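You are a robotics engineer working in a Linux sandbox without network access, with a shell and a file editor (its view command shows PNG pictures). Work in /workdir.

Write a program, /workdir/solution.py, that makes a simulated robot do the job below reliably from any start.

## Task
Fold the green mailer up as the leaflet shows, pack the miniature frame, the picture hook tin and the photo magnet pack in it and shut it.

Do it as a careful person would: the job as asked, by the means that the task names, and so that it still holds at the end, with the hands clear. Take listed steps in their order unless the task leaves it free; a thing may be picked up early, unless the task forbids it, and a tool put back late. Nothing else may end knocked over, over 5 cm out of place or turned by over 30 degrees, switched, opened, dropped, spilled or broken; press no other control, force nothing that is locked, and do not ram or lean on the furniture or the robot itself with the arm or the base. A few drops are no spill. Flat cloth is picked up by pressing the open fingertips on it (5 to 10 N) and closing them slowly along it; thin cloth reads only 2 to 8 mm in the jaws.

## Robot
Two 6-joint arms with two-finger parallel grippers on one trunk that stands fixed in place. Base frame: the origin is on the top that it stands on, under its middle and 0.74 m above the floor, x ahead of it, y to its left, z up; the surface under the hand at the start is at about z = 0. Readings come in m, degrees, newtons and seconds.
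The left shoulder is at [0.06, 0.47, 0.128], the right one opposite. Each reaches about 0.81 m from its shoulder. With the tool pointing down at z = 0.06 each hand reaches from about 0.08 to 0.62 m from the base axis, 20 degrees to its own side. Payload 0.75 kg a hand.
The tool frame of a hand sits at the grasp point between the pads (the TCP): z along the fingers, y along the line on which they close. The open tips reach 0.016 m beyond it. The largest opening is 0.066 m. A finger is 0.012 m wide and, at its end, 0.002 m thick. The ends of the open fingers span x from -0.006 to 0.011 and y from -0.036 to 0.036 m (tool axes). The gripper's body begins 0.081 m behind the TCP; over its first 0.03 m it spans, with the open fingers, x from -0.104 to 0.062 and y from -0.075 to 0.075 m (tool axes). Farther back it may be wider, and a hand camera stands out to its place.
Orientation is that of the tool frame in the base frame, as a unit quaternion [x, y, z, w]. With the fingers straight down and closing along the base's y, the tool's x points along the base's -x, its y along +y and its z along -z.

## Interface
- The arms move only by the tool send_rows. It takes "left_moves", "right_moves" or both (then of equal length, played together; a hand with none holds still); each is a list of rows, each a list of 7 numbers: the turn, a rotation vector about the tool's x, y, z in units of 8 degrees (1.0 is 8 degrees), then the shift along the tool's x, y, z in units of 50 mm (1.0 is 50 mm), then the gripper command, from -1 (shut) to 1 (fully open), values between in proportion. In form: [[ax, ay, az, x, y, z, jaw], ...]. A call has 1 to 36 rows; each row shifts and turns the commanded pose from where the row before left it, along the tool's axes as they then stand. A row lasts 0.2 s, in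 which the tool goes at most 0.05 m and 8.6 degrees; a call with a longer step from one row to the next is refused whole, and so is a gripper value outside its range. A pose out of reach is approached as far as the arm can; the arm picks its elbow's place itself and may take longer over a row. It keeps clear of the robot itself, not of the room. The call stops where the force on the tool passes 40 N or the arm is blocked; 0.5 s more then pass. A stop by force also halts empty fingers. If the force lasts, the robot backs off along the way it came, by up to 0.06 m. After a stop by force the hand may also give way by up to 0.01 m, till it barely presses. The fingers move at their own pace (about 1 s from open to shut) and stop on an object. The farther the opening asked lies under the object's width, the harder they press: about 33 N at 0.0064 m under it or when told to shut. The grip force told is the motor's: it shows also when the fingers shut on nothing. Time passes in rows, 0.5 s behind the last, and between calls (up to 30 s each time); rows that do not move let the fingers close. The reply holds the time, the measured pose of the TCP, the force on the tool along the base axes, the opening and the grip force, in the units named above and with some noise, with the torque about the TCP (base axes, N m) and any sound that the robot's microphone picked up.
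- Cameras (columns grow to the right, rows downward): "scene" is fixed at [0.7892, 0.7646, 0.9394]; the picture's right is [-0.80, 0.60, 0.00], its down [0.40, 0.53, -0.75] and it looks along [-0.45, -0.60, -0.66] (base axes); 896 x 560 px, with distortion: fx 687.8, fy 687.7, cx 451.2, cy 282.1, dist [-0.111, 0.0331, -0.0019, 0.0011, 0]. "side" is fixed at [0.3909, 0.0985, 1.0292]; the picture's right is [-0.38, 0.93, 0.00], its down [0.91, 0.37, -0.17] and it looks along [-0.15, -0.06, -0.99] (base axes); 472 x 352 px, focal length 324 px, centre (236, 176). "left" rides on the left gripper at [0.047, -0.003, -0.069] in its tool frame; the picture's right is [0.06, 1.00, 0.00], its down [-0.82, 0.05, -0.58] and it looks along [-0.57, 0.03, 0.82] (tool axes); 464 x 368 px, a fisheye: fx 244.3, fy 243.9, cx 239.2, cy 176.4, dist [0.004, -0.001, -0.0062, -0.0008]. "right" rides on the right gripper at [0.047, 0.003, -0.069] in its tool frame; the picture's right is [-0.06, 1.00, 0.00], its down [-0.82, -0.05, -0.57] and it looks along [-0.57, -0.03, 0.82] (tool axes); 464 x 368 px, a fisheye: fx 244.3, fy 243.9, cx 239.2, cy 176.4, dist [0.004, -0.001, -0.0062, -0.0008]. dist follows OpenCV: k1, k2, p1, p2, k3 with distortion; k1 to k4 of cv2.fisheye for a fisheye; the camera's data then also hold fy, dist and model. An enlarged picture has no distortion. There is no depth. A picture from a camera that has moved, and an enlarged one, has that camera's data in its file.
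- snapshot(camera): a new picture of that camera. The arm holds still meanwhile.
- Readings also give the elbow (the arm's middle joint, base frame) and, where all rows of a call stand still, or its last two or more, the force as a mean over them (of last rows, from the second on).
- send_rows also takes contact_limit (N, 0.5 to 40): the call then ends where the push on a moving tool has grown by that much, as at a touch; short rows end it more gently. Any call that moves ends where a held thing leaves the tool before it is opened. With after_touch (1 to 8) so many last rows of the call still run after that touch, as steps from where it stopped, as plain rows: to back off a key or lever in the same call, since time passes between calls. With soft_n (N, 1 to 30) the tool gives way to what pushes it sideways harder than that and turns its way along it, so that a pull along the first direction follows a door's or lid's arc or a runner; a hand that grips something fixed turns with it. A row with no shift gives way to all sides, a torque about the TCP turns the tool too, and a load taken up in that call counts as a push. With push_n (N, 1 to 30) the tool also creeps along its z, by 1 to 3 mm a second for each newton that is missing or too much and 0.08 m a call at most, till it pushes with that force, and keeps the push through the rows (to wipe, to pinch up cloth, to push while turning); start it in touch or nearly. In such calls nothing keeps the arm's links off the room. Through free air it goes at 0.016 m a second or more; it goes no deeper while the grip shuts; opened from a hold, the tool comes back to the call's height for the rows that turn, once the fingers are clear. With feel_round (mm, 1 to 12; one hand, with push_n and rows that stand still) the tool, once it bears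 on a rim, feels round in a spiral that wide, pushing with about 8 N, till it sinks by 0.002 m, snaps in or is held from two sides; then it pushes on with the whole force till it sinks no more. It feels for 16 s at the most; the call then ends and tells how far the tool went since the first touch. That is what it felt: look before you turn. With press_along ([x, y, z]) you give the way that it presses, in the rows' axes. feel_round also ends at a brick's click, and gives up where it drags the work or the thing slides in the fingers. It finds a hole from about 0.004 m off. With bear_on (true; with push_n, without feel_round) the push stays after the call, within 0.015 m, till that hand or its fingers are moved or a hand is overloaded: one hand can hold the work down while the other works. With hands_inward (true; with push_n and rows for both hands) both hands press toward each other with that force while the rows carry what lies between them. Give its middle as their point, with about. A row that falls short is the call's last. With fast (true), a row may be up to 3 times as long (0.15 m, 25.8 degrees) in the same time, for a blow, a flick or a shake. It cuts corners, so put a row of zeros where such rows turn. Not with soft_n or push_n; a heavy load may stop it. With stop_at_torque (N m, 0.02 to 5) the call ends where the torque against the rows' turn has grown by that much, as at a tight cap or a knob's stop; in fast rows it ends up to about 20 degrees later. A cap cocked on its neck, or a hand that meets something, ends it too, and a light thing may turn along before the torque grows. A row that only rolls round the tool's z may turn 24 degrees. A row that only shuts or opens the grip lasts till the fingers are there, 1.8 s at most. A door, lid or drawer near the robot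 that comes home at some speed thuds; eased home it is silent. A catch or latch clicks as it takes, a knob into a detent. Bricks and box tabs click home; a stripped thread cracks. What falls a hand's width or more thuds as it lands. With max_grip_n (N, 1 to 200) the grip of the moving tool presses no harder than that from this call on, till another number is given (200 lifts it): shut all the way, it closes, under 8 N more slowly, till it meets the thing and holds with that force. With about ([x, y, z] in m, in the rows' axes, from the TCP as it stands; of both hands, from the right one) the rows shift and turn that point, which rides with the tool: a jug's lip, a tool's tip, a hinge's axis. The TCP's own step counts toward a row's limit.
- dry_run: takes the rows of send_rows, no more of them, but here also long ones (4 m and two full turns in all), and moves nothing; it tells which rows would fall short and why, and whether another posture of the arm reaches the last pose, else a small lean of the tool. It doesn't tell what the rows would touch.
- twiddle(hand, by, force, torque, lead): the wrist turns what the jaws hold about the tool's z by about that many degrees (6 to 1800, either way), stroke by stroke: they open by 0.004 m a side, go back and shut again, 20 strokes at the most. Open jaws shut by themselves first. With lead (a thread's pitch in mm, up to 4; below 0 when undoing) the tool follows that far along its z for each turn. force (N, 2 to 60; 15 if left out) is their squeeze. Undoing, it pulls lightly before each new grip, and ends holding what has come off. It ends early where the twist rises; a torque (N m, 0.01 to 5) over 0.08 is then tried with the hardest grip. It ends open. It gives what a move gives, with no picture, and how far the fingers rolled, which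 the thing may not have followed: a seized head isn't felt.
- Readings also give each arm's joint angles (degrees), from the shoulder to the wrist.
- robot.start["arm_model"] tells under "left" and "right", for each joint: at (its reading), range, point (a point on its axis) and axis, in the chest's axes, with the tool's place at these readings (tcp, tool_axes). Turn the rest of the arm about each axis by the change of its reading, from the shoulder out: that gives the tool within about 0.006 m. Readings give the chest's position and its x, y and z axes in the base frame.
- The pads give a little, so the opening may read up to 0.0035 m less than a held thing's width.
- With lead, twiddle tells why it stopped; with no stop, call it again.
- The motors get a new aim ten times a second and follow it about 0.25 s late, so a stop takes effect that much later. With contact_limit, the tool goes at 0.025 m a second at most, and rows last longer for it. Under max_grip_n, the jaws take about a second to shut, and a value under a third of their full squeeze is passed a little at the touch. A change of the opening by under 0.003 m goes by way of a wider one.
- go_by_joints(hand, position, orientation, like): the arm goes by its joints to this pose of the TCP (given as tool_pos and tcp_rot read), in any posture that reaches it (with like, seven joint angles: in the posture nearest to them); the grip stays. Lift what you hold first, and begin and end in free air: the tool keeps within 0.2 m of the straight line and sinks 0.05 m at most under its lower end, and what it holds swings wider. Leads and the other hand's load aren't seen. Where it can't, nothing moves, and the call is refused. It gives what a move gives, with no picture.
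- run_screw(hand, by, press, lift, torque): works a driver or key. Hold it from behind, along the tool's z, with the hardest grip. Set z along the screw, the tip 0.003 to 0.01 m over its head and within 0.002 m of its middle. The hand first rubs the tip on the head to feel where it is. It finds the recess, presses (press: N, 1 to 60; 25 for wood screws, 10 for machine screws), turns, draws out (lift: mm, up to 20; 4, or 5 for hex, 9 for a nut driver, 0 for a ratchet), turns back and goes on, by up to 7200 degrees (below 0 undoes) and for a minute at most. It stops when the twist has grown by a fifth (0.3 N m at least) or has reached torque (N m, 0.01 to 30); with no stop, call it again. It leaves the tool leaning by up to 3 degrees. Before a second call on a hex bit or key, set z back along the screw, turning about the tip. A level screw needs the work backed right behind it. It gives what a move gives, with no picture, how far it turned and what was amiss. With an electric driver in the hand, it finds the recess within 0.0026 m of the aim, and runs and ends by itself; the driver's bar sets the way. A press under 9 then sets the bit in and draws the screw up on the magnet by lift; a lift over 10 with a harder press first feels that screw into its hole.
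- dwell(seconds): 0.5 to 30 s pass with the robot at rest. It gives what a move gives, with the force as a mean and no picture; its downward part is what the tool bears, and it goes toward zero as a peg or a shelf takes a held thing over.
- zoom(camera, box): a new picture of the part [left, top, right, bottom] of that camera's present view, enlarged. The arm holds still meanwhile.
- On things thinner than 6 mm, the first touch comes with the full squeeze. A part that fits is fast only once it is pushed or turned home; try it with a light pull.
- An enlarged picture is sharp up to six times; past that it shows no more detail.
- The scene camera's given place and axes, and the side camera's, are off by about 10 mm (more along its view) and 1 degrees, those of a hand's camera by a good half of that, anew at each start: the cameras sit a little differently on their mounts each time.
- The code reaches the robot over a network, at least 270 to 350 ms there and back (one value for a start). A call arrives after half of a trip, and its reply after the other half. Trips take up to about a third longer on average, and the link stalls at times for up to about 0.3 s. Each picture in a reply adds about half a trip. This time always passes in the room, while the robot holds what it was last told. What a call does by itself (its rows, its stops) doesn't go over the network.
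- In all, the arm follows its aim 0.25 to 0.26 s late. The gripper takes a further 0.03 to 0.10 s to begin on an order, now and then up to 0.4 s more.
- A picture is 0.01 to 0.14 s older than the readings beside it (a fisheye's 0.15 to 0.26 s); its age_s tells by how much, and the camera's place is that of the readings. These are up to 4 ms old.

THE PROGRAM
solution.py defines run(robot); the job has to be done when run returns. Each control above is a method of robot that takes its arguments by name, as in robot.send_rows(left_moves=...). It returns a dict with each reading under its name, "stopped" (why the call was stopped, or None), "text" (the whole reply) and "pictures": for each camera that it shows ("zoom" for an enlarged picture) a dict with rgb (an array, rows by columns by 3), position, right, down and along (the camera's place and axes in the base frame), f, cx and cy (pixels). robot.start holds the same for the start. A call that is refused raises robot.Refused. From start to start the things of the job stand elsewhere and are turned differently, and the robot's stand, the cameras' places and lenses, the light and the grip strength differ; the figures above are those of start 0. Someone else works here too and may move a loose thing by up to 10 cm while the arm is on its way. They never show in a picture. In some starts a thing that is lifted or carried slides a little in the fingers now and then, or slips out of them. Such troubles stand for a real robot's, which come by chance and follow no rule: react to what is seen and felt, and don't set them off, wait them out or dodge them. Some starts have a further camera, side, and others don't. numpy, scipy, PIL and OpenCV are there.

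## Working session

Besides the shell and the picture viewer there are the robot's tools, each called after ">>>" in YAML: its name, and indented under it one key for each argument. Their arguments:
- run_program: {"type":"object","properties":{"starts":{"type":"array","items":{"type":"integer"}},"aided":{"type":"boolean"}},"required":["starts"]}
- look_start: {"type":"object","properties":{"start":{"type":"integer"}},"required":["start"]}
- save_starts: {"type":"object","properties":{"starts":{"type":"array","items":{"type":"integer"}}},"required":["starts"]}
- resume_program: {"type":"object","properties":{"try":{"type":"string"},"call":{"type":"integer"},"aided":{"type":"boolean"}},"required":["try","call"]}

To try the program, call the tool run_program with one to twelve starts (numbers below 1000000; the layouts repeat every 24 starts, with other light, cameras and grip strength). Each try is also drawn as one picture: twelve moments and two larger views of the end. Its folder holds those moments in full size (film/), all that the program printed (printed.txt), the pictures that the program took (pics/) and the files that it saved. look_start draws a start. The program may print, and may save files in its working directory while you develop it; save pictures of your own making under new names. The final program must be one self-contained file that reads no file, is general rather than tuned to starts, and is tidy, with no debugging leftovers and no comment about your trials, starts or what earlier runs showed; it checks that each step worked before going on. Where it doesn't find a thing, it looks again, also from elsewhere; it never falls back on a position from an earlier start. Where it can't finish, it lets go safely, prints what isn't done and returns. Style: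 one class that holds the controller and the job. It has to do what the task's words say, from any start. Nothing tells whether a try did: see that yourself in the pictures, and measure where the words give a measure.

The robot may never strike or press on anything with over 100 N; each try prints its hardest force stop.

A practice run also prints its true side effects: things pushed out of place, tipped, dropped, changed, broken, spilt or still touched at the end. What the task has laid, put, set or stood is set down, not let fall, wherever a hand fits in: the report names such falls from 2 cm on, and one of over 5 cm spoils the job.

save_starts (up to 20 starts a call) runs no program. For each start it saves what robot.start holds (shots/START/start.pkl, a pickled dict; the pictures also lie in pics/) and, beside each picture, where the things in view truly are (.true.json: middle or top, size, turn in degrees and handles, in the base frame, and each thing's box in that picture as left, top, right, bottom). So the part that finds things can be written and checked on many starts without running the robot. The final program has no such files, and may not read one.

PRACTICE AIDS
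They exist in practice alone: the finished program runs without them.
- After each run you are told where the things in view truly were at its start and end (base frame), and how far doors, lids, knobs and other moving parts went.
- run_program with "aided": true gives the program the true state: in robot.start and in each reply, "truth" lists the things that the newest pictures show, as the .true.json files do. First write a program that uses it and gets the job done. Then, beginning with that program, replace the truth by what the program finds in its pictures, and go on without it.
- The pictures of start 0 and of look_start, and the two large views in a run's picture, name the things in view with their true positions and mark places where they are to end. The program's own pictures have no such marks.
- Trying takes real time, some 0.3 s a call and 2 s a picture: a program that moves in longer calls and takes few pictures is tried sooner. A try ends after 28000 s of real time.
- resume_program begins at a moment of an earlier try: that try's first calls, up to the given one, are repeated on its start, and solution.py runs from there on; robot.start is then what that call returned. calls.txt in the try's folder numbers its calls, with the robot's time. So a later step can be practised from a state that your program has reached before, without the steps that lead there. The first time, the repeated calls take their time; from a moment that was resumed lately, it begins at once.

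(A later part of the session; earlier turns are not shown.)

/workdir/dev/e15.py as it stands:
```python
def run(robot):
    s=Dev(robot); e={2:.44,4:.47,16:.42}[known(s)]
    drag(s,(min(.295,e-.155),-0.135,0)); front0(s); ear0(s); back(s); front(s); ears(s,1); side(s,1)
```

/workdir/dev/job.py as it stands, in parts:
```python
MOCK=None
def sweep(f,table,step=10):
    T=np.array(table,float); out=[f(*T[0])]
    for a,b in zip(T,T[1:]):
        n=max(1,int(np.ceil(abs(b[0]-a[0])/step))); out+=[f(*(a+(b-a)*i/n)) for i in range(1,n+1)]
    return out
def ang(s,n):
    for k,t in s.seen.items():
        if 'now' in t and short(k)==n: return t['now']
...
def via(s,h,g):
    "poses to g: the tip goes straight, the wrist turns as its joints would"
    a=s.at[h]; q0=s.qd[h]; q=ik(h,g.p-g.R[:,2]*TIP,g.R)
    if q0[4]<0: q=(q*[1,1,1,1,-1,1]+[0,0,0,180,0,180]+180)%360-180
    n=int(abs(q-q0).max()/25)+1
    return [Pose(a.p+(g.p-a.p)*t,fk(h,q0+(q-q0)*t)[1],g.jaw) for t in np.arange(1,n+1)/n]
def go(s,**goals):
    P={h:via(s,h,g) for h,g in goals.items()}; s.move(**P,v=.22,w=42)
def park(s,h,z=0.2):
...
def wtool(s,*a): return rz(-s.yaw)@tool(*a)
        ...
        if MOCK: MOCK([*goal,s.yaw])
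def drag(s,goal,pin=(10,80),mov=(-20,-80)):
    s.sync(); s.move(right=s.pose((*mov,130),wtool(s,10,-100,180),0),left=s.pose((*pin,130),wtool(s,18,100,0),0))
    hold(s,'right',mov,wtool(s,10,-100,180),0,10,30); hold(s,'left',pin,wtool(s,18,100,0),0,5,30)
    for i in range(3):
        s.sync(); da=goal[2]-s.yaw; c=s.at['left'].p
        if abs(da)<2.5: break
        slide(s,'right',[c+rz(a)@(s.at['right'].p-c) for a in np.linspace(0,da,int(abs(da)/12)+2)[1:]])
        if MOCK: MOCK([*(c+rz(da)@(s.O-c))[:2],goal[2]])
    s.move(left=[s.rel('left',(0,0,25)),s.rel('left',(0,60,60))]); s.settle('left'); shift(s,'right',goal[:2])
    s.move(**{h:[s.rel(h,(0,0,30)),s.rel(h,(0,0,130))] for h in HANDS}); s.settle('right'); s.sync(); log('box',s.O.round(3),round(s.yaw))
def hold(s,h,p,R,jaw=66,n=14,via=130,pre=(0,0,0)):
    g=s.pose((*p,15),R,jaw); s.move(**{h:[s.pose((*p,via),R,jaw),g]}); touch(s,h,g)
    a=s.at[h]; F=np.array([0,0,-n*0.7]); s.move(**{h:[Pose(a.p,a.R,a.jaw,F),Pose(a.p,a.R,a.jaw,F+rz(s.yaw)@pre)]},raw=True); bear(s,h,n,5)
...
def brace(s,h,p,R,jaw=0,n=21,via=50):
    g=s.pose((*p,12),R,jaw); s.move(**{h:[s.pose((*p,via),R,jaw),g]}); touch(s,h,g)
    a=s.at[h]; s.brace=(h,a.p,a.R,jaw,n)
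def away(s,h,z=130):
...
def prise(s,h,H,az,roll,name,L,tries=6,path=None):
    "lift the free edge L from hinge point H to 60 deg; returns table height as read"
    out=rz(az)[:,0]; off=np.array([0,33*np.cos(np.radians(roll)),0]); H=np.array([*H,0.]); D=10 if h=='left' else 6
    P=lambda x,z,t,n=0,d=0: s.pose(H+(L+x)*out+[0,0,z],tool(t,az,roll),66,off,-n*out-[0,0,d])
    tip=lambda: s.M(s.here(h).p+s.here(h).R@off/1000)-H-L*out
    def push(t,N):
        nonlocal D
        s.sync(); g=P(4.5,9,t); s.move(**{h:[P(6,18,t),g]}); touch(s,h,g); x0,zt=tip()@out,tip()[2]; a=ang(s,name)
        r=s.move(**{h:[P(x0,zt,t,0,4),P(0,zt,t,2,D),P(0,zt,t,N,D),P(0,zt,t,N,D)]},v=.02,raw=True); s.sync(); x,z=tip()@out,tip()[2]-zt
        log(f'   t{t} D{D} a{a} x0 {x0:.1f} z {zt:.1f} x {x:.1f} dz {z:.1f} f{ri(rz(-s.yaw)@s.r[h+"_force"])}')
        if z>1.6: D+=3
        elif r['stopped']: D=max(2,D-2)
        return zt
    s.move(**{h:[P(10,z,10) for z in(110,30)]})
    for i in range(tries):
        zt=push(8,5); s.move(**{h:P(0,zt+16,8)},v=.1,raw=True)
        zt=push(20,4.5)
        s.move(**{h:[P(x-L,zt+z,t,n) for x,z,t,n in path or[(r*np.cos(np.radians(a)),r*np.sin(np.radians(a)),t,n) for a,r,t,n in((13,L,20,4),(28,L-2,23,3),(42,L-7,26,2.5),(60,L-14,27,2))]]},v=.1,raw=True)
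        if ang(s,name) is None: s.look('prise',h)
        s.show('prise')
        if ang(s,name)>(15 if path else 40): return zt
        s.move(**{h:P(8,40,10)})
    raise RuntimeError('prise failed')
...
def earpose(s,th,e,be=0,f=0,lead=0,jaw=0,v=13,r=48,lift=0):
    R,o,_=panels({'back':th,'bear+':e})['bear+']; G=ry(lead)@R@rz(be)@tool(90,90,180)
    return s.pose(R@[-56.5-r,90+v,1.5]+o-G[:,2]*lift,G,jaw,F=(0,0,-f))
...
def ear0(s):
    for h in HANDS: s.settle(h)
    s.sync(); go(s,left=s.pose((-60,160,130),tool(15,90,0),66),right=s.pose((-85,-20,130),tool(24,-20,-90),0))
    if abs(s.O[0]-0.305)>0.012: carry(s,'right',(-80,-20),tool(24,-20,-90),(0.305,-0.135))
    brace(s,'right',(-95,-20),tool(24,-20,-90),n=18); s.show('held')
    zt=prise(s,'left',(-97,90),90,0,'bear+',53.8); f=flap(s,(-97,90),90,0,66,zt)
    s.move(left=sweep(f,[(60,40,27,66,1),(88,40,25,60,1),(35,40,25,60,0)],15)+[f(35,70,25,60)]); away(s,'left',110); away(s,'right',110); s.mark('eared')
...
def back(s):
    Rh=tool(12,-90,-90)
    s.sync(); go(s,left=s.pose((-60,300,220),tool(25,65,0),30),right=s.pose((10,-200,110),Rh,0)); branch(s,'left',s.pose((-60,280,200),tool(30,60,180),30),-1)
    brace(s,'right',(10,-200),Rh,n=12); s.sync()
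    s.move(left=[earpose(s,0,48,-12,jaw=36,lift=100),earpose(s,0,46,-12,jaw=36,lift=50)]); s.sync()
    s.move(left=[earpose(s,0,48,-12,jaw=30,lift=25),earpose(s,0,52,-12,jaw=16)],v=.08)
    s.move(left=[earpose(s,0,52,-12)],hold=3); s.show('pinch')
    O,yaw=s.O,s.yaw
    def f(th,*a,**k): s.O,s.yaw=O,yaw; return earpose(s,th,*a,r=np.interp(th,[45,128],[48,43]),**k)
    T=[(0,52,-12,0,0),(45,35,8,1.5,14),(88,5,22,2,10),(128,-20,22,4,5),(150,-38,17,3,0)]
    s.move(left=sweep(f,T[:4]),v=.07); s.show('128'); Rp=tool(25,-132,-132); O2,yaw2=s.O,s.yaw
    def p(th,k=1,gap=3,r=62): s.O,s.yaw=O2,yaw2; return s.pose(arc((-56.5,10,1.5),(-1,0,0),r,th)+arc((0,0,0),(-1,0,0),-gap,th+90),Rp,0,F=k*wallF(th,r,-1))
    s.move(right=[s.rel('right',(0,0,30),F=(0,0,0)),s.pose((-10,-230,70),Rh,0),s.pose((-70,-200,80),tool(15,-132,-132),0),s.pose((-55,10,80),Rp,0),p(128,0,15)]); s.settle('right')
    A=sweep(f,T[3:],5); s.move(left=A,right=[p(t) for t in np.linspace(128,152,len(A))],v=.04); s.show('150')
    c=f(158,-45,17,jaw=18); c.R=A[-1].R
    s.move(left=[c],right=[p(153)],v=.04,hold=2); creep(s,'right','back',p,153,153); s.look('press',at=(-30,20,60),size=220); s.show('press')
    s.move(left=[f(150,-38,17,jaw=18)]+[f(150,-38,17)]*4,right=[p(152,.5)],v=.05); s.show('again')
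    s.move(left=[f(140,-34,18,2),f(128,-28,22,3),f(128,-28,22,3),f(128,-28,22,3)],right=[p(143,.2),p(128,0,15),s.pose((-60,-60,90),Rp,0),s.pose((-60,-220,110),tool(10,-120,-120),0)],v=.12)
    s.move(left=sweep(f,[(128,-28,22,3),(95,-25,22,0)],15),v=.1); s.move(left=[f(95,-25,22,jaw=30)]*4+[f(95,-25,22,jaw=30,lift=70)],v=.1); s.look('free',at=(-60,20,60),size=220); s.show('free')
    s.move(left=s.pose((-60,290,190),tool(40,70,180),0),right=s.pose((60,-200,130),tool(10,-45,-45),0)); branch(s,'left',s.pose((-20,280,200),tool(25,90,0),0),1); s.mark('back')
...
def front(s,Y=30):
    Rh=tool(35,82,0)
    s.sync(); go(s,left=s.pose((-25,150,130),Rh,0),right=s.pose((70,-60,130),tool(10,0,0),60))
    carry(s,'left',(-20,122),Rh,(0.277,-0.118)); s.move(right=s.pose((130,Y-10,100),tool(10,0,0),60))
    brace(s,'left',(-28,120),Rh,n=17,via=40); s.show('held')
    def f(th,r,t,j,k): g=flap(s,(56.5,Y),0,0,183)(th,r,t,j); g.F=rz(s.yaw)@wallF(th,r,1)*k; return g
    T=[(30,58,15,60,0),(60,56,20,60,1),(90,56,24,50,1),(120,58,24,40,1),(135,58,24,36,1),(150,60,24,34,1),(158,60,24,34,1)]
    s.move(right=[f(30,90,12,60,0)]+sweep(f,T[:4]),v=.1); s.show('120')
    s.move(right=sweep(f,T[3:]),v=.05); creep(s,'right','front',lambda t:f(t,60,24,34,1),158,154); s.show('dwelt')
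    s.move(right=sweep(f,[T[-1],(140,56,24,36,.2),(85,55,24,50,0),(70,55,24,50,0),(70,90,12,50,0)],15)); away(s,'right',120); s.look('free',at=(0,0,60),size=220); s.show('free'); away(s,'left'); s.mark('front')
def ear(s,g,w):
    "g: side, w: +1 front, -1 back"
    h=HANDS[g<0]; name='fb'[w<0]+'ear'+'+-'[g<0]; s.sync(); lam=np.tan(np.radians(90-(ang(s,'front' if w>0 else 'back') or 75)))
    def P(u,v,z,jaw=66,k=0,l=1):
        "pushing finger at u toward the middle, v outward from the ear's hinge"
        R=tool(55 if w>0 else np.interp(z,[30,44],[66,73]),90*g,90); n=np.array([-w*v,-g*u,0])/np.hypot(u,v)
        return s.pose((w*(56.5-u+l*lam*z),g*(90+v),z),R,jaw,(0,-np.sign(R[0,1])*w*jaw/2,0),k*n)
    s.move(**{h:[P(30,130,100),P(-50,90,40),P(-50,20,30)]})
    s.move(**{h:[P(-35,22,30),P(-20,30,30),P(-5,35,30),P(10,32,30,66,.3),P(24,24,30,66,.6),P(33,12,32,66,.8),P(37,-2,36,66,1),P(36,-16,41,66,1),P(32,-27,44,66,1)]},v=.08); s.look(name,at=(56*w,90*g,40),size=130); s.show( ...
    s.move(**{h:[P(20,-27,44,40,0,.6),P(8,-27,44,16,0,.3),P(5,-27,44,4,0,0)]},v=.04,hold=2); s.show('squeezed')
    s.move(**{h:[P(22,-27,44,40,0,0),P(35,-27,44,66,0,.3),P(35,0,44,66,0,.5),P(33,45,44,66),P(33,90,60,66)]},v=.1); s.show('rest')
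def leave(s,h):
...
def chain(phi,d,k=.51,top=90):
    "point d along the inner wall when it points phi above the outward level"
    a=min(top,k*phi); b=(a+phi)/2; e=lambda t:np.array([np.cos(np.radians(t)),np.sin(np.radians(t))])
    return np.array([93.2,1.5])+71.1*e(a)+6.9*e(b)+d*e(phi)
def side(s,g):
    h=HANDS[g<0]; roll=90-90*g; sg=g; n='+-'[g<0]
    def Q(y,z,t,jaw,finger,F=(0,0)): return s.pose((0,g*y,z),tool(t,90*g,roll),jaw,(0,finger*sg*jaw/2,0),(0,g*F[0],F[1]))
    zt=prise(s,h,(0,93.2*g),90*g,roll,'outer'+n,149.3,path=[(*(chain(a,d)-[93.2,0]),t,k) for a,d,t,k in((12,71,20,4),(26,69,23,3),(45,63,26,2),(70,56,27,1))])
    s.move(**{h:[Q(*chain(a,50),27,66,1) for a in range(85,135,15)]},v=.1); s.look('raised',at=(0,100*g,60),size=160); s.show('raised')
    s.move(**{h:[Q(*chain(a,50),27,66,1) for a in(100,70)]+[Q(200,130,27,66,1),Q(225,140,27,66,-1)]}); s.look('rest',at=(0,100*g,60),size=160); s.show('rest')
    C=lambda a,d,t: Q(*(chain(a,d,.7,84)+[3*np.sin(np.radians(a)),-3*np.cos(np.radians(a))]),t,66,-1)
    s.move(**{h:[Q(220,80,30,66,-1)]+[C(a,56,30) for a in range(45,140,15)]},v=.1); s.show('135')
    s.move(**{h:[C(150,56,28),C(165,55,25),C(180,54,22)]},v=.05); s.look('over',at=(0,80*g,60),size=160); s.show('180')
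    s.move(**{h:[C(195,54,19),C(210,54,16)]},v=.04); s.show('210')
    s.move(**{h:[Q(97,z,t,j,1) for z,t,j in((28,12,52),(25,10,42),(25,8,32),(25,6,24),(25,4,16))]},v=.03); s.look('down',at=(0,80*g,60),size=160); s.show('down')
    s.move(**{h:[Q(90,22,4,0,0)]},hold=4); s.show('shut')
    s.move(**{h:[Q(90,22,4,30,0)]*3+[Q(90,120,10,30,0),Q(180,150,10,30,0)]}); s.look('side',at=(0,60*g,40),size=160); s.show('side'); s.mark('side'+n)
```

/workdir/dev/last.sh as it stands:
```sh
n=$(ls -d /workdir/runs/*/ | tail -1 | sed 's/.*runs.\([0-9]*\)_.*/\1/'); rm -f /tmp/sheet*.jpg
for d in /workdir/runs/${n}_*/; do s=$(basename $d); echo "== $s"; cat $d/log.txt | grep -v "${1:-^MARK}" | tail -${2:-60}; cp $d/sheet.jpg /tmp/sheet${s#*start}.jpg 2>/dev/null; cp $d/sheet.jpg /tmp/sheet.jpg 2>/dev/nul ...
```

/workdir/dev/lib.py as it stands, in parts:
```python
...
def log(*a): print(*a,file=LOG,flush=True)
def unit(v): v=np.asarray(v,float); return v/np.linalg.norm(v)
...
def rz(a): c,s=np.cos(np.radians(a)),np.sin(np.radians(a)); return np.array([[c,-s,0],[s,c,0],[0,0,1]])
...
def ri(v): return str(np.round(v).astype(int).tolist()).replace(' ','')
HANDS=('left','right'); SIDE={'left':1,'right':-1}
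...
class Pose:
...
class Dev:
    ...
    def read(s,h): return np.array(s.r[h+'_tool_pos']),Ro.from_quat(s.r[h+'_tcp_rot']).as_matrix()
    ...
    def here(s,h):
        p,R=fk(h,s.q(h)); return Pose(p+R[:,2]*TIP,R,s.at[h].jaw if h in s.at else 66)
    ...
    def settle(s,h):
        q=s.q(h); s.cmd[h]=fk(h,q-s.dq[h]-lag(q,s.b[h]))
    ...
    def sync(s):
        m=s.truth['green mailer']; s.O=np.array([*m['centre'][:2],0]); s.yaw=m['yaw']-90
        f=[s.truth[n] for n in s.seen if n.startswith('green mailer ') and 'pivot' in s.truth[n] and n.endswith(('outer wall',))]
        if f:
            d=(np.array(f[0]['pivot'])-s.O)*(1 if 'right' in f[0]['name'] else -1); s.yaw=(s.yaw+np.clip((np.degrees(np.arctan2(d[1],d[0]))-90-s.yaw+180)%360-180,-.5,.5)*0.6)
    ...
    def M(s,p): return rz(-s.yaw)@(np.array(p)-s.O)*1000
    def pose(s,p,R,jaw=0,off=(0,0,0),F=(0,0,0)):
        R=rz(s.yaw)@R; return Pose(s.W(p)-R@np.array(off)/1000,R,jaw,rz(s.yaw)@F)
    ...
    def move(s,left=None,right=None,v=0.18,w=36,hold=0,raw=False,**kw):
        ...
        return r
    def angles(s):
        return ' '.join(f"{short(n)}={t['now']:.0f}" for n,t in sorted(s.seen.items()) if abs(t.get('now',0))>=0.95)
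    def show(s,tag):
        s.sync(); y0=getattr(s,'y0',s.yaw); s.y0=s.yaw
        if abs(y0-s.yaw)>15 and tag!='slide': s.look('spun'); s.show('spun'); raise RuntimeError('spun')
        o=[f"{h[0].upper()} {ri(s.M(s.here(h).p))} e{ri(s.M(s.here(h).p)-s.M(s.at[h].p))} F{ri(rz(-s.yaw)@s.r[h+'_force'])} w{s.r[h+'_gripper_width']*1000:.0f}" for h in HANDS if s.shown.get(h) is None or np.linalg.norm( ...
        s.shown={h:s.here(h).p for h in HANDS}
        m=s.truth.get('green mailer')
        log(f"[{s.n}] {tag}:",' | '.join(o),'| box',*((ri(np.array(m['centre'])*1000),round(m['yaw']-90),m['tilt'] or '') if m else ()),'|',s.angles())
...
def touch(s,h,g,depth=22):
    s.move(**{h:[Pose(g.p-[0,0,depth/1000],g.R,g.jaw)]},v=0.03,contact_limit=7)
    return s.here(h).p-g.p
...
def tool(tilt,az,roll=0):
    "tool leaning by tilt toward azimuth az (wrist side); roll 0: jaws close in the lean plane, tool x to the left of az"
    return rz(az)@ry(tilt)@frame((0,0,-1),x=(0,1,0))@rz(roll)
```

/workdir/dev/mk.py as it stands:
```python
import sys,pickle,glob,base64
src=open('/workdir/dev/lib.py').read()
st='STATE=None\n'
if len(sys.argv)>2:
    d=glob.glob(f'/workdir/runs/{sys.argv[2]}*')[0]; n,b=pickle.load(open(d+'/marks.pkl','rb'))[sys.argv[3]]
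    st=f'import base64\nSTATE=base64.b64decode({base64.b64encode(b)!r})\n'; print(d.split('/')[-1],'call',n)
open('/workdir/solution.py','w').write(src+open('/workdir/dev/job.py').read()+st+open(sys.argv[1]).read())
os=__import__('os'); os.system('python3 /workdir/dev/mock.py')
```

```bash
cd /workdir
python3 - <<'E'
s=open('dev/lib.py').read()
s=s.replace("    def angles(s):","""    def fly(s,left=None,right=None,**kw):
        r=s.move(left,right,**kw)
        for h,p in(('left',left),('right',right)):
            if p and not r['stopped']: s.settle(h)
        return r
    def angles(s):""")
open('dev/lib.py','w').write(s)
s=open('dev/job.py').read()
a=s.index('def drag(s'); b=s.index('def hold(s')
s=s[:a]+'''def drag(s,goal,spots=((10,82),(0,-110)),n=11):
    s.sync(); Rs=(wtool(s,20,95,0),wtool(s,10,-95,180))
    go(s,**{h:s.pose((*p,120),R,0) for h,p,R in zip(HANDS,spots,Rs)}); s.fly(**{h:s.pose((*p,14),R,0) for h,p,R in zip(HANDS,spots,Rs)})
    for h in HANDS: touch(s,h,s.at[h])
    A={h:s.at[h] for h in HANDS}; L={h:s.M(A[h].p)/1000 for h in HANDS}; goal=np.array(goal,float); at=np.array([*s.O[:2],s.yaw]); aim=goal.copy()
    P=lambda h,c,f: Pose(rz(c[2])@L[h]+[*c[:2],0],A[h].R,0,[*f,-n])
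    s.move(**{h:P(h,at,(0,0)) for h in HANDS},raw=True)
    for i in range(4):
        C=[at+(aim-at)*t for t in np.linspace(0,1,int(abs(aim-at)[2]/10)+2)]; at=aim
        s.move(**{h:[P(h,c,.15*n*unit((P(h,c,(0,0)).p-P(h,b,(0,0)).p)[:2]+1e-6)) for b,c in zip(C,C[1:])] for h in HANDS},v=.09)
        d=s.here('left').p-s.here('right').p; l=L['left']-L['right']; yaw=np.degrees(np.arctan2(d[1],d[0])-np.arctan2(l[1],l[0]))
        c=np.array([*np.mean([s.here(h).p-rz(yaw)@L[h] for h in HANDS],0)[:2],yaw]); log('   drag',ri(c*[1000,1000,1])); s.show('slide')
        if (abs(c-goal)<[.006,.006,3]).all() or MOCK: break
        aim=aim+0.7*(goal-c)
    if MOCK: MOCK(goal)
    s.fly(**{h:[Pose(s.here(h).p+[0,0,z],A[h].R,0) for z in(0.004,0.03,0.12)] for h in HANDS}); s.show('slide')
'''+s[b:]
s=s.replace("P={h:via(s,h,g) for h,g in goals.items()}; s.move(**P,v=.22,w=42)","P={h:via(s,h,g) for h,g in goals.items()}; s.fly(**P,v=.22,w=42)")
s=s.replace("g=s.pose((*p,12),R,jaw); s.move(**{h:[s.pose((*p,via),R,jaw),g]}); touch(s,h,g)\n    a=s.at[h]; s.brace","g=s.pose((*p,12),R,jaw); s.fly(**{h:s.pose((*p,via),R,jaw)}); s.move(**{h:g}); touch(s,h,g)\n    a=s.at[h]; s.brace")
s=s.replace("    s.move(**{h:[P(10,z,10) for z in(110,30)]})","    s.fly(**{h:[P(10,z,10) for z in(110,30)]})").replace("        s.move(**{h:P(8,40,10)})","        s.fly(**{h:P(8,35,10)})")
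s=s.replace("s.move(left=[earpose(s,0,48,-12,jaw=36,lift=100)","s.fly(left=[earpose(s,0,48,-12,jaw=36,lift=100)")
s=s.replace("    s.move(**{h:[P(30,130,100),P(-50,90,40),P(-50,20,30)]})\n    s.move(**{h:[P(-35,22,30),P(-20,30,30),","    s.fly(**{h:[P(30,130,100),P(-50,90,40),P(-50,50,32)]}); a=min(0,ang(s,name) or -20)\n    s.move(**{h:[P(-50,35+a/3,30),P(-35,35+a/3,30),P(-20,35+a/8,30),")
s=s.replace("[P(22,-27,44,40,0,0),P(35,-27,44,66,0,.3),P(35,0,44,66,0,.5),P(33,45,44,66),P(33,90,60,66)]},v=.1)","[P(23,-27,44,20,0,0),P(43,-27,44,40,0,0),P(43,-27,44,40,0,0),P(43,-3,44,40,0,0),P(43,45,44,40,0,0),P(43,90,60,66,0,0)]},v=.1)")
s=s.replace("(135,58,24,36,1),(150,60,24,34,1),(158,60,24,34,1)]","(135,58,24,36,1),(147,60,24,34,1)]").replace("lambda t:f(t,60,24,34,1),158,154)","lambda t:f(t,60,24,34,1),147,155)").replace("s.move(right=sweep(f,[T[-1],(140,56","s.move(right=sweep(f,[(152,60,24,34,.5),(140,56")
s=s.replace("s.move(right=s.pose((130,Y-10,100),tool(10,0,0),60))","s.fly(right=s.pose((130,Y-10,100),tool(10,0,0),60))")
s=s.replace("s.move(**{h:[Q(*chain(a,50),27,66,1) for a in(100,70)]+","s.fly(**{h:[Q(*chain(a,50),27,66,1) for a in(100,70)]+")
s=s.replace("if abs(s.O[0]-0.305)>0.012: carry","if abs(s.O[0]-0.305)>0.015: carry")
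open('dev/job.py','w').write(s)
E
python3 dev/mk.py dev/e15.py
```

```text
54 right {'rmin': 165} ['back:137'] [61,2,122,-9,31,158]
117 right {'self': 64} ['front:161', 'away:60'] [50,29,64,10,93,139]
128 left {'rmin': 176, 'table': 3} ['ears:180', 'ear:169', 'fly:-65'] [80,19,140,-15,-43,5]
129 left {'table': 6} ['ears:180', 'ear:170'] [71,29,121,-29,-43,13]
130 left {'table': 7} ['ears:180', 'ear:171'] [62,31,116,-39,-42,20]
131 left {'table': 7} ['ears:180', 'ear:172'] [49,17,138,-50,-53,18]
mock ok 151 calls 277 s
```

>>> run_program:
  starts: [2,4,16]
  aided: true

```text
start 2: the program crashed; ended at 217 s after 114 calls; force stops 1, the hardest at 40 N; side effects: none; picture: runs/060_start2/film.png
truly, at the start (base frame, m): green mailer middle [0.241, -0.077, 0.002], turned 94.0 degrees; miniature frame middle [0.311, 0.467, 0.013], turned -179.0 degrees; green mailer inside top [0.237, -0.077, 0.003], turned 94.0 degrees; picture hook tin middle [0.312, 0.382, 0.013], turned -179.0 degrees; photo magnet pack middle [0.313, 0.297, 0.013], turned -179.0 degrees; green mailer left inner wall middle [0.257, -0.282, 0.002], turned to 0.0 degrees (shut 90.0, open 0.0); gift tray middle [0.312, 0.382, 0.006], turned -179.0 degrees; green mailer left wall top middle [0.254, -0.244, 0.002], turned to 0.0 degrees (shut 90.0, open 0.0); green mailer left front ear middle [0.34, -0.185, 0.002], turned to -0.0 degrees (shut 90.0, open 0.0); green mailer left outer wall middle [0.251, -0.206, 0.002], turned to -0.0 degrees (shut 90.0, open 0.0); green mailer left back ear middle [0.159, -0.199, 0.002], turned to 0.0 degrees (shut 90.0, open 0.0)
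truly, at the end (base frame, m): green mailer middle [0.251, -0.161, 0.002], turned 114.0 degrees; miniature frame middle [0.311, 0.467, 0.013], turned -179.0 degrees; green mailer inside top [0.247, -0.162, 0.003], turned 114.0 degrees; picture hook tin middle [0.312, 0.382, 0.013], turned -179.0 degrees; photo magnet pack middle [0.313, 0.297, 0.013], turned -179.0 degrees; green mailer front wall middle [0.307, -0.136, 0.036], turned to 81.7 degrees (shut 90.0, open 0.0); green mailer right front ear middle [0.27, -0.029, 0.034], turned to -22.7 degrees (shut 90.0, open 0.0); green mailer back wall middle [0.195, -0.185, 0.037], turned to 82.5 degrees (shut 90.0, open 0.0); green mailer left front ear middle [0.363, -0.233, 0.033], turned to -30.8 degrees (shut 90.0, open 0.0); green mailer left outer wall middle [0.302, -0.279, 0.002], turned to 0.0 degrees (shut 90.0, open 0.0); green mailer right outer wall middle [0.199, -0.043, 0.002], turned to 0.0 degrees (shut 90.0, open 0.0); green mailer left back ear middle [0.23, -0.293, 0.034], turned to -25.9 degrees (shut 90.0, open 0.0); green mailer lid middle [0.184, -0.19, 0.126], turned to 0.1 degrees (shut 90.0, open 0.0); green mailer right wall top middle [0.183, -0.007, 0.002], turned to 0.5 degrees (shut 90.0, open 0.0); green mailer right back ear middle [0.144, -0.083, 0.035], turned to -12.3 degrees (shut 90.0, open 0.0); green mailer left wall top middle [0.318, -0.314, 0.002], turned to -0.1 degrees (shut 90.0, open 0.0)
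truly, parts that move: green mailer left inner wall turns from 90 (shut) to 0 (open) degrees: 0 at the start, 0 to 0.2 on the way, 0.1 at the end; green mailer left wall top turns from 90 (shut) to 0 (open) degrees: 0 at the start, -0.2 to 0.4 on the way, -0.1 at the end; green mailer left front ear turns from 90 (shut) to 0 (open) degrees: -0 at the start, -58.3 to 0.2 on the way, -30.8 at the end; green mailer left outer wall turns from 90 (shut) to 0 (open) degrees: -0 at the start, -0 to 0.9 on the way, 0 at the end; green mailer left back ear turns from 90 (shut) to 0 (open) degrees: 0 at the start, -53.9 to 0.4 on the way, -25.9 at the end; green mailer right outer wall turns from 90 (shut) to 0 (open) degrees: -0 at the start, -0.2 to 0.7 on the way, 0 at the end; green mailer right wall top turns from 90 (shut) to 0 (open) degrees: 0 at the start, 0 to 1 on the way, 0.5 at the end; green mailer right front ear turns from 90 (shut) to 0 (open) degrees: -0 at the start, -58.3 to -0 on the way, -22.7 at the end
Traceback (most recent call last):
  File "solution.py", line 392, in run
    drag(s,(min(.295,e-.155),-0.135,0)); front0(s); ear0(s); back(s); front(s); ears(s,1); side(s,1)
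                                                                                ~~~~^^^^^
  File "solution.py", line 370, in ears
    ear(s,g,1); ear(s,g,-1); s.move(**{h:s.pose((0,230*g,170),tool(40,90*g,90),66)}); s.look('ears',at=(0,60*g,40),size=160); s.show('ears')
    ~~~^^^^^^^
  File "solution.py", line 360, in ear
    s.move(**{h:[P(-50,35+a/3,30),P(-35,35+a/3,30),P(-20,35+a/8,30),P(-5,35,30),P(10,32,30,66,.3),P(24,24,30,66,.6),P(33,12,32,66,.8),P(37,-2,36,66,1),P(36,-16,41,66,1),P(32,-27,44,66,1)]},v=.08); s.look(name,at=(56*w,90*g,40),size=130); s.show('swept '+name)
                                                                                                                                                                                                                                              ~~~~~~^^^^^^^^^^^^^^^
  File "solution.py", line 133, in show
    if abs(y0-s.yaw)>15 and tag!='slide': s.look('spun'); s.show('spun'); raise RuntimeError('spun')
                                                                          ^^^^^^^^^^^^^^^^^^^^^^^^^^
RuntimeError: spun

start 4: the program crashed; ended at 131 s after 76 calls; force stops 1, the hardest at 40 N; side effects: gift mailer flap is still touched; gift mailer right back ear is still touched; gift mailer left inner is still touched; picture: runs/060_start4/film.png
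truly, at the start (base frame, m): green mailer middle [0.32, -0.036, 0.002], turned 77.0 degrees; miniature frame middle [0.004, 0.314, 0.013], turned -93.0 degrees; green mailer inside top [0.316, -0.035, 0.003], turned 77.0 degrees; picture hook tin middle [0.089, 0.31, 0.013], turned -93.0 degrees; photo magnet pack middle [0.174, 0.306, 0.013], turned -93.0 degrees; green mailer left inner wall middle [0.274, -0.237, 0.002], turned to 0.0 degrees (shut 90.0, open 0.0); green mailer left wall top middle [0.283, -0.199, 0.002], turned to 0.0 degrees (shut 90.0, open 0.0); green mailer left front ear middle [0.383, -0.168, 0.002], turned to -0.0 degrees (shut 90.0, open 0.0); green mailer left outer wall middle [0.291, -0.161, 0.002], turned to -0.0 degrees (shut 90.0, open 0.0); gift tray middle [0.089, 0.31, 0.006], turned -93.0 degrees; green mailer right inner wall middle [0.366, 0.165, 0.002], turned to 0.0 degrees (shut 90.0, open 0.0); green mailer left back ear middle [0.206, -0.128, 0.002], turned to 0.0 degrees (shut 90.0, open 0.0); green mailer right wall top middle [0.357, 0.128, 0.002], turned to 0.0 degrees (shut 90.0, open 0.0)
truly, at the end (base frame, m): green mailer middle [0.291, -0.123, 0.005], turned 85.0 degrees; miniature frame middle [0.004, 0.314, 0.013], turned -93.0 degrees; green mailer inside top [0.287, -0.123, 0.007], turned 85.0 degrees; picture hook tin middle [0.089, 0.31, 0.013], turned -93.0 degrees; photo magnet pack middle [0.174, 0.306, 0.013], turned -93.0 degrees; green mailer right back ear middle [0.227, -0.006, 0.042], turned to 31.0 degrees (shut 90.0, open 0.0); green mailer left inner wall middle [0.272, -0.328, 0.002], turned to 0.1 degrees (shut 90.0, open 0.0); green mailer left wall top middle [0.276, -0.29, 0.002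], turned to -0.1 degrees (shut 90.0, open 0.0); green mailer left outer wall middle [0.279, -0.251, 0.002], turned to 2.1 degrees (shut 90.0, open 0.0); green mailer right lid wing middle [0.137, -0.001, 0.047], turned to 0.3 degrees (shut 90.0, open 0.0); green mailer right outer wall middle [0.303, 0.005, 0.01], turned to -0.3 degrees (shut 90.0, open 0.0); green mailer right wall top middle [0.306, 0.044, 0.011], turned to -0.0 degrees (shut 90.0, open 0.0); green mailer back wall middle [0.207, -0.116, 0.029], turned to 39.8 degrees (shut 90.0, open 0.0); green mailer left front ear middle [0.361, -0.246, 0.024], turned to 0.2 degrees (shut 90.0, open 0.0); green mailer left back ear middle [0.198, -0.231, 0.023], turned to 0.6 degrees (shut 90.0, open 0.0); green mailer right inner wall middle [0.31, 0.082, 0.013], turned to -0.0 degrees (shut 90.0, open 0.0)
truly, parts that move: green mailer left inner wall turns from 90 (shut) to 0 (open) degrees: 0 at the start, -0.1 to 0.4 on the way, 0.1 at the end; green mailer left wall top turns from 90 (shut) to 0 (open) degrees: 0 at the start, -0.4 to 0.2 on the way, -0.1 at the end; green mailer left front ear turns from 90 (shut) to 0 (open) degrees: -0 at the start, -0 to 0.2 on the way, 0.2 at the end; green mailer left outer wall turns from 90 (shut) to 0 (open) degrees: -0 at the start, -0 to 2.1 on the way, 2.1 at the end; green mailer right inner wall turns from 90 (shut) to 0 (open) degrees: 0 at the start, 0 to 0 on the way, -0 at the end; green mailer left back ear turns from 90 (shut) to 0 (open) degrees: 0 at the start, 0 to 0.6 on the way, 0.6 at the end; green mailer right wall top turns from 90 (shut) to 0 (open) degrees: 0 at the start, 0 to 0 on the way, -0 at the end; green mailer right outer wall turns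 from 90 (shut) to 0 (open) degrees: -0 at the start, -0.3 to 0.3 on the way, -0.3 at the end
Traceback (most recent call last):
  File "solution.py", line 392, in run
    drag(s,(min(.295,e-.155),-0.135,0)); front0(s); ear0(s); back(s); front(s); ears(s,1); side(s,1)
                                                             ~~~~^^^
  File "solution.py", line 327, in back
    s.move(right=[s.rel('right',(0,0,30),F=(0,0,0)),s.pose((-10,-230,70),Rh,0),s.pose((-70,-200,80),tool(15,-132,-132),0),s.pose((-55,10,80),Rp,0),p(128,0,15)]); s.settle('right')
    ~~~~~~^^^^^^^^^^^^^^^^^^^^^^^^^^^^^^^^^^^^^^^^^^^^^^^^^^^^^^^^^^^^^^^^^^^^^^^^^^^^^^^^^^^^^^^^^^^^^^^^^^^^^^^^^^^^^^^^^^^^^^^^^^^^^^^^^^^^^^^^^^^^^^^^^^^^^^
  File "solution.py", line 107, in move
    aims={h:s.aim(h,Pose(A[h].p+t*(g.p-A[h].p),A[h].R@Ro.from_rotvec(t*turn[h]).as_matrix(),g.jaw,A[h].F+t*(g.F-A[h].F))) for h,g in goal.items()}
            ~~~~~^^^^^^^^^^^^^^^^^^^^^^^^^^^^^^^^^^^^^^^^^^^^^^^^^^^^^^^^^^^^^^^^^^^^^^^^^^^^^^^^^^^^^^^^^^^^^^^^^^^^^^^^
  File "solution.py", line 92, in aim
    if q is None or (q<LO).any() or (q>HI).any(): raise RuntimeError(f'{h} cannot reach {s.M(g.p).round()} {q}')
                                                  ^^^^^^^^^^^^^^^^^^^^^^^^^^^^^^^^^^^^^^^^^^^^^^^^^^^^^^^^^^^^^^
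RuntimeError: right cannot reach [-55.  10.  80.] [ 69.82519549   0.36343942 120.23992909 -18.12713741  38.26651691
 177.31964224]

start 16: the program crashed; ended at 104 s after 56 calls; force stops 0; side effects: gift mailer right back ear is still touched; gift mailer left inner is still touched; picture: runs/060_start16/film.png
truly, at the start (base frame, m): green mailer middle [0.246, -0.076, 0.002], turned 67.0 degrees; miniature frame middle [0.013, 0.308, 0.013], turned -92.0 degrees; green mailer inside top [0.243, -0.074, 0.003], turned 67.0 degrees; picture hook tin middle [0.098, 0.305, 0.013], turned -92.0 degrees; photo magnet pack middle [0.183, 0.301, 0.013], turned -92.0 degrees; green mailer left front ear middle [0.285, -0.217, 0.002], turned to -0.0 degrees (shut 90.0, open 0.0); green mailer left inner wall middle [0.166, -0.266, 0.002], turned to 0.0 degrees (shut 90.0, open 0.0); green mailer right inner wall middle [0.327, 0.114, 0.002], turned to 0.0 degrees (shut 90.0, open 0.0); gift tray middle [0.098, 0.305, 0.006], turned -92.0 degrees; green mailer left wall top middle [0.181, -0.231, 0.002], turned to 0.0 degrees (shut 90.0, open 0.0); green mailer right wall top middle [0.312, 0.079, 0.002], turned to 0.0 degrees (shut 90.0, open 0.0); green mailer left outer wall middle [0.196, -0.195, 0.002], turned to -0.0 degrees (shut 90.0, open 0.0); green mailer right back ear middle [0.208, 0.065, 0.002], turned to 0.0 degrees (shut 90.0, open 0.0); green mailer right outer wall middle [0.297, 0.043, 0.002], turned to -0.0 degrees (shut 90.0, open 0.0); green mailer right lid wing middle [0.121, 0.095, 0.002], turned to 0.0 degrees (shut 90.0, open 0.0); green mailer front wall middle [0.331, -0.112, 0.002], turned to 0.0 degrees (shut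 90.0, open 0.0)
truly, at the end (base frame, m): green mailer middle [0.313, -0.147, 0.002], turned 76.0 degrees; miniature frame middle [0.013, 0.308, 0.013], turned -92.0 degrees; green mailer inside top [0.309, -0.146, 0.003], turned 76.0 degrees; picture hook tin middle [0.098, 0.305, 0.013], turned -92.0 degrees; photo magnet pack middle [0.183, 0.301, 0.013], turned -92.0 degrees; green mailer right back ear middle [0.302, -0.027, 0.032], turned to -17.7 degrees (shut 90.0, open 0.0); green mailer left inner wall middle [0.262, -0.347, 0.002], turned to 0.2 degrees (shut 90.0, open 0.0); green mailer left wall top middle [0.272, -0.31, 0.002], turned to -0.1 degrees (shut 90.0, open 0.0); green mailer right outer wall middle [0.345, -0.022, 0.002], turned to 0.0 degrees (shut 90.0, open 0.0); green mailer right wall top middle [0.354, 0.016, 0.002], turned to -0.0 degrees (shut 90.0, open 0.0); green mailer left outer wall middle [0.281, -0.272, 0.002], turned to -0.0 degrees (shut 90.0, open 0.0); green mailer right lid wing middle [0.362, -0.048, 0.099], turned to 0.4 degrees (shut 90.0, open 0.0); green mailer left back ear middle [0.252, -0.25, 0.027], turned to 0.3 degrees (shut 90.0, open 0.0); green mailer right inner wall middle [0.364, 0.053, 0.002], turned to -0.0 degrees (shut 90.0, open 0.0); green mailer back wall middle [0.281, -0.139, 0.029], turned to 130.8 degrees (shut 90.0, open 0.0); green mailer right front ear middle [0.42, -0.055, 0.025], turned to 0.0 degrees (shut 90.0, open 0.0)
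truly, parts that move: green mailer left front ear turns from 90 (shut) to 0 (open) degrees: -0 at the start, -0 to -0 on the way, 0 at the end; green mailer left inner wall turns from 90 (shut) to 0 (open) degrees: 0 at the start, 0 to 0.2 on the way, 0.2 at the end; green mailer right inner wall turns from 90 (shut) to 0 (open) degrees: 0 at the start, 0 to 0 on the way, -0 at the end; green mailer left wall top turns from 90 (shut) to 0 (open) degrees: 0 at the start, -0.2 to 0.2 on the way, -0.1 at the end; green mailer right wall top turns from 90 (shut) to 0 (open) degrees: 0 at the start, -0.1 to 0 on the way, -0 at the end; green mailer left outer wall turns from 90 (shut) to 0 (open) degrees: -0 at the start, -0 to 0.5 on the way, -0 at the end; green mailer right back ear turns from 90 (shut) to 0 (open) degrees: 0 at the start, -17.7 to 70.7 on the way, -17.7 at the end; green mailer right outer wall turns from 90 (shut) to 0 (open) degrees: -0 at the start, -0 to 0.6 on the way, 0 at the end
Traceback (most recent call last):
  File "solution.py", line 392, in run
    drag(s,(min(.295,e-.155),-0.135,0)); front0(s); ear0(s); back(s); front(s); ears(s,1); side(s,1)
                                                             ~~~~^^^
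  File "solution.py", line 327, in back
    s.move(right=[s.rel('right',(0,0,30),F=(0,0,0)),s.pose((-10,-230,70),Rh,0),s.pose((-70,-200,80),tool(15,-132,-132),0),s.pose((-55,10,80),Rp,0),p(128,0,15)]); s.settle('right')
    ~~~~~~^^^^^^^^^^^^^^^^^^^^^^^^^^^^^^^^^^^^^^^^^^^^^^^^^^^^^^^^^^^^^^^^^^^^^^^^^^^^^^^^^^^^^^^^^^^^^^^^^^^^^^^^^^^^^^^^^^^^^^^^^^^^^^^^^^^^^^^^^^^^^^^^^^^^^^
  File "solution.py", line 107, in move
    aims={h:s.aim(h,Pose(A[h].p+t*(g.p-A[h].p),A[h].R@Ro.from_rotvec(t*turn[h]).as_matrix(),g.jaw,A[h].F+t*(g.F-A[h].F))) for h,g in goal.items()}
            ~~~~~^^^^^^^^^^^^^^^^^^^^^^^^^^^^^^^^^^^^^^^^^^^^^^^^^^^^^^^^^^^^^^^^^^^^^^^^^^^^^^^^^^^^^^^^^^^^^^^^^^^^^^^^
  File "solution.py", line 92, in aim
    if q is None or (q<LO).any() or (q>HI).any(): raise RuntimeError(f'{h} cannot reach {s.M(g.p).round()} {q}')
                                                  ^^^^^^^^^^^^^^^^^^^^^^^^^^^^^^^^^^^^^^^^^^^^^^^^^^^^^^^^^^^^^^
RuntimeError: right cannot reach [-62. -95.  80.] [ 62.25715938 -16.44669925 136.5863464  -13.83739463  42.95680428
 175.21004143]
```

```bash
cd /workdir; bash dev/last.sh '^MARK\|^branch' 75 | sed 's/ F\[[-0-9,]*\]//g; s/ [bf]ear-=[-0-9]*//g; s/ wing.=-\?[12]\b//' | cut -c1-170
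```

```text
== 060_start16
   drag [267,-134,-2]
[6] slide: L [9,78,6] e[4,8,0] w0 | R [26,-123,5] e[-1,-6,0] w0 | box [260,-121,2] -11  | 
[7] slide: L [11,79,132] e[1,0,6] w0 | R [25,-121,124] e[-1,1,-1] w0 | box [259,-122,2] -11  | 
[11] held: L [-17,18,7] e[0,0,0] w0 | R [132,-41,114] e[0,0,0] w66 | box [260,-124,2] -11  | 
   t8 D6 a0.1 x0 5.1 z 0.2 x -2.0 dz 0.3 f[18,8,-1]
   t20 D6 a0.9 x0 3.8 z 0.2 x -1.4 dz 0.3 f[13,5,-1]
[20] prise: L [-14,20,6] e[-2,7,0] w0 | R [61,-38,65] e[1,5,1] w66 | box [256,-119,2] -13  | front=58
[23] front0: L [-12,11,117] e[0,-1,7] w0 | R [99,-45,117] e[-1,1,7] w50 | box [256,-118,2] -13  | front=45
[29] slide: L [-99,161,131] e[0,0,0] w66 | R [-62,-26,4] e[0,0,0] w0 | box [293,-128,1] -13  | front=44
[30] slide: R [-59,-30,4] e[0,0,0] w0 | box [317,-136,2] -13  | front=44
[31] slide:  | box [317,-137,2] -13  | front=44
[35] held: R [-95,-20,4] e[0,0,0] w0 | box [315,-137,2] -13  | front=44
   t8 D10 a0.3 x0 5.1 z 2.7 x -0.1 dz 0.1 f[-5,17,3]
   t20 D10 a0.9 x0 3.1 z 3.2 x 0.3 dz 0.1 f[-2,11,5]
[44] prise: L [-100,82,69] e[5,-1,16] w66 | R [-96,-21,3] e[7,-6,-1] w0 | box [320,-147,2] -15  | front=44 bear+=71
[55] pinch: L [-104,97,12] e[1,-1,0] w2 | R [10,-201,6] e[-1,-2,0] w0 | box [319,-149,2] -16  | bear+=52
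[56] 128: L [-31,101,37] e[-7,-2,-1] w2 | box [313,-147,2] -14  | back=131 bear+=-18
== 060_start2
  STOP stopped in row 4 (left hand): the force on the tool passed its limit at 40 N (the readings are from after the stop); the commanded pose is now the mea
   drag [256,-104,2]
[6] slide: L [12,83,8] e[0,0,0] w0 | R [-3,-114,4] e[0,0,0] w0 | box [256,-103,2] 3  | 
   drag [301,-152,-2]
[7] slide: L [32,66,9] e[-4,6,2] w0 | R [7,-129,4] e[-5,3,0] w0 | box [285,-136,2] 2  | 
   drag [295,-141,1]
[8] slide: L [29,73,8] e[0,9,1] w0 | R [7,-128,4] e[2,-1,0] w0 | box [281,-128,2] 3  | 
   drag [287,-135,-1]
[9] slide: L [28,74,8] e[0,10,1] w0 | R [6,-127,4] e[0,0,0] w0 | box [275,-124,2] 2  | 
[10] slide: L [27,74,136] e[-3,1,8] w0 | R [5,-122,124] e[-2,7,0] w0 | box [273,-123,2] 2  | 
[14] held: L [-15,16,9] e[0,0,0] w0 | R [135,-44,112] e[0,0,0] w66 | box [274,-126,2] 2  | 
   t8 D6 a0.2 x0 5.8 z 0.9 x -0.3 dz -0.2 f[20,5,1]
   t20 D6 a0.4 x0 1.8 z 1.2 x 0.2 dz 0.0 f[16,5,-3]
[23] prise: L [-12,19,9] e[-2,8,0] w0 | R [48,-34,68] e[-10,9,3] w66 | box [269,-122,2] 0  | 
   t8 D6 a0.0 x0 5.7 z 0.7 x -0.2 dz 0.2 f[19,5,1]
   t20 D6 a0.9 x0 4.7 z 1.1 x -0.4 dz 0.4 f[12,1,-3]
[32] prise: R [59,-40,69] e[-1,3,3] w66 | box [265,-123,2] -3  | front=61
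[35] front0: L [-9,11,121] e[-2,-1,11] w0 | R [97,-44,117] e[-3,1,7] w50 | box [265,-123,2] -3  | front=46
[41] slide: L [-94,169,126] e[0,0,0] w66 | R [-70,-24,4] e[0,0,0] w0 | box [300,-130,2] -2  | front=45
[45] held: R [-94,-19,4] e[0,0,0] w0 | box [302,-131,2] -2  | front=45
   t8 D10 a0.3 x0 7.6 z 4.2 x 0.1 dz 0.1 f[0,9,8]
   t20 D10 a1.1 x0 3.1 z 4.2 x 2.2 dz -0.0 f[1,5,5]
[54] prise: L [-102,80,65] e[-4,-2,11] w66 | R [-94,-20,4] e[4,-5,0] w0 | box [306,-135,2] -2  | front=45 bear+=73
[65] pinch: L [-102,98,8] e[3,-1,-4] w2 | R [10,-201,4] e[-2,-3,0] w0 | box [305,-139,2] -2  | bear+=51
[66] 128: L [-37,95,36] e[-3,0,-2] w2 | R [12,-206,5] e[-4,-1,0] w0 | box [305,-132,2] -3  | back=129 bear+=-21
[68] 150: L [-31,96,27] e[-3,2,-3] w2 | R [-11,6,36] e[1,-3,3] w0 | box [315,-131,2] 1  | back=145 front=45 bear+=-37
   creep cmd 153 a 150.4 f 16 tip [-0.7  6.7 30.6]
   creep cmd 157 a 155.0 f 17 tip [-0.5  6.1 25.4]
[73] press: L [-22,91,25] e[2,-1,-1] w18 | R [-10,5,25] e[0,-4,-3] w0 | box [315,-131,2] 1  | back=155 front=45 bear+=-54
[74] again: L [-27,94,25] e[2,1,-4] w2 | R [-13,5,31] e[0,-3,-2] w0 | box [316,-130,2] 1  | back=149 front=45 bear+=-40
[78] free: L [-82,152,69] e[4,2,-6] w30 | R [-58,-217,110] e[-2,4,0] w0 | box [304,-131,2] -4  | back=92 bear+=-13
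[86] slide: L [-20,127,7] e[0,0,0] w0 | R [78,-69,135] e[0,0,0] w59 | box [290,-120,2] -1  | back=87 front=44 bear+=-12 top+=1
[87] slide: L [-22,128,7] e[0,0,0] w0 | box [272,-121,2] 3  | back=86 front=44 bear+=-12
[92] held: L [-28,120,7] e[0,0,0] w0 | R [129,25,106] e[0,0,0] w59 | box [270,-122,2] 4  | back=85 front=44 bear+=-12
[93] 120: L [-28,120,7] e[-1,7,0] w0 | R [13,30,67] e[-2,5,6] w40 | box [265,-117,2] 2  | back=85 front=115 bear+=-12
   creep cmd 147 a 140.2 f 6 tip [-5.  31.9 47. ]
   creep cmd 151 a 144.5 f 13 tip [-7.2 31.5 43.2]
   creep cmd 155 a 149.3 f 20 tip [-8.1 30.9 37.3]
   creep cmd 158.0 a 157.6 f 22 tip [-10.8  30.7  29.7]
[101] dwelt: R [-10,31,30] e[3,1,-3] w32 | box [264,-117,2] 2  | back=85 front=158 bear+=-12 fear+=-58
[104] free: R [63,34,126] e[-2,4,6] w50 | box [264,-117,2] 2  | back=85 front=92 bear+=-12 fear+=-31
[114] spun: L [119,74,43] e[5,3,-1] w66 | R [33,-6,5] e[-6,-13,-10] w0 | box [251,-161,2] 24  | back=82 front=82 bear+=-12 fear+=-23
== 060_start4
   drag [296,-136,-3]
[6] slide: L [4,81,5] e[6,6,0] w0 | R [2,-125,5] e[-4,-8,0] w0 | box [301,-125,2] -6  | 
   drag [294,-134,0]
[7] slide: L [1,81,5] e[4,7,0] w0 | R [3,-125,4] e[-4,-6,-1] w0 | box [300,-123,2] -4  | 
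[8] slide: L [3,80,132] e[0,0,6] w0 | R [-1,-126,126] e[-4,0,2] w0 | box [299,-122,2] -3  | 
[12] held: L [-16,17,6] e[0,0,0] w0 | R [136,-42,111] e[0,0,0] w66 | box [300,-124,2] -3  | 
   t8 D6 a0.1 x0 5.9 z 2.2 x -2.6 dz 0.2 f[17,6,-3]
   t20 D6 a0.5 x0 4.9 z 2.7 x -1.6 dz 0.3 f[18,7,-3]
[21] prise: L [-15,18,6] e[-2,8,0] w0 | R [47,-35,71] e[-11,8,4] w66 | box [297,-118,2] -5  | 
   t8 D6 a0.0 x0 5.1 z 2.5 x -1.6 dz -0.2 f[19,8,0]
   t20 D6 a0.6 x0 3.8 z 3.0 x -2.1 dz -0.1 f[15,6,-1]
[30] prise:  | box [295,-119,2] -6  | 
   t8 D6 a0.0 x0 4.7 z 2.4 x -2.3 dz 0.0 f[17,6,-2]
   t20 D6 a0.7 x0 2.1 z 2.7 x -1.6 dz 0.3 f[12,3,-2]
[39] prise: R [56,-40,71] e[-1,4,4] w66 | box [293,-119,2] -7  | front=62
[42] front0: L [-10,11,120] e[0,0,10] w0 | R [98,-44,117] e[-2,2,7] w50 | box [293,-118,2] -7  | front=45
[46] held: L [-60,163,129] e[0,0,0] w66 | R [-94,-20,5] e[0,0,0] w0 | box [293,-118,2] -7  | 
   t8 D10 a0.1 x0 6.0 z 1.9 x -0.3 dz -0.0 f[-2,11,5]
   t20 D10 a0.5 x0 3.9 z 2.7 x -0.1 dz -0.1 f[-1,8,3]
[55] prise: L [-105,75,64] e[-4,-8,12] w66 | R [-95,-20,5] e[4,-4,0] w0 | box [297,-123,2] -8  | front=44 bear+=3
   t8 D10 a3.0 x0 6.2 z 2.1 x -1.7 dz -0.1 f[-4,15,4]
   t20 D10 a5.3 x0 1.0 z 2.6 x -1.1 dz 0.3 f[-1,4,3]
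[64] prise: L [-105,78,60] e[-8,-2,8] w66 | box [297,-122,2] -8  | front=44 bear+=70
[75] pinch: L [-104,97,11] e[0,-1,-1] w2 | R [10,-202,4] e[-3,-1,0] w0 | box [296,-125,2] -8  | bear+=52
  STOP stopped in row 17 (right hand): the force on the tool passed its limit at 40 N (the readings are from after the stop); the commanded pose is now the m
[76] 128: L [-85,98,45] e[0,0,0] w7 | box [291,-123,5] -5 2 | back=40 outer-=2 bear+=31
```

```bash
cd /workdir/runs/060_start2; ls pics | tail -5; tail -12 calls.txt | cut -c1-200; python3 -c "
import cv2,numpy as np
a=cv2.imread('sheet.jpg'); cv2.imwrite('/tmp/s.jpg',a)"
```

```text
131_zoom.png
142_zoom.json
142_zoom.png
143_zoom.json
143_zoom.png
103 195.3 s send_rows
104 195.7 s zoom
105 197.7 s send_rows
106 202.1 s send_rows
107 203.6 s send_rows
108 204.8 s send_rows
109 206.3 s send_rows
110 210.0 s go_by_joints
111 212.3 s send_rows
112 215.7 s send_rows
113 216.0 s zoom
114 216.6 s zoom
```

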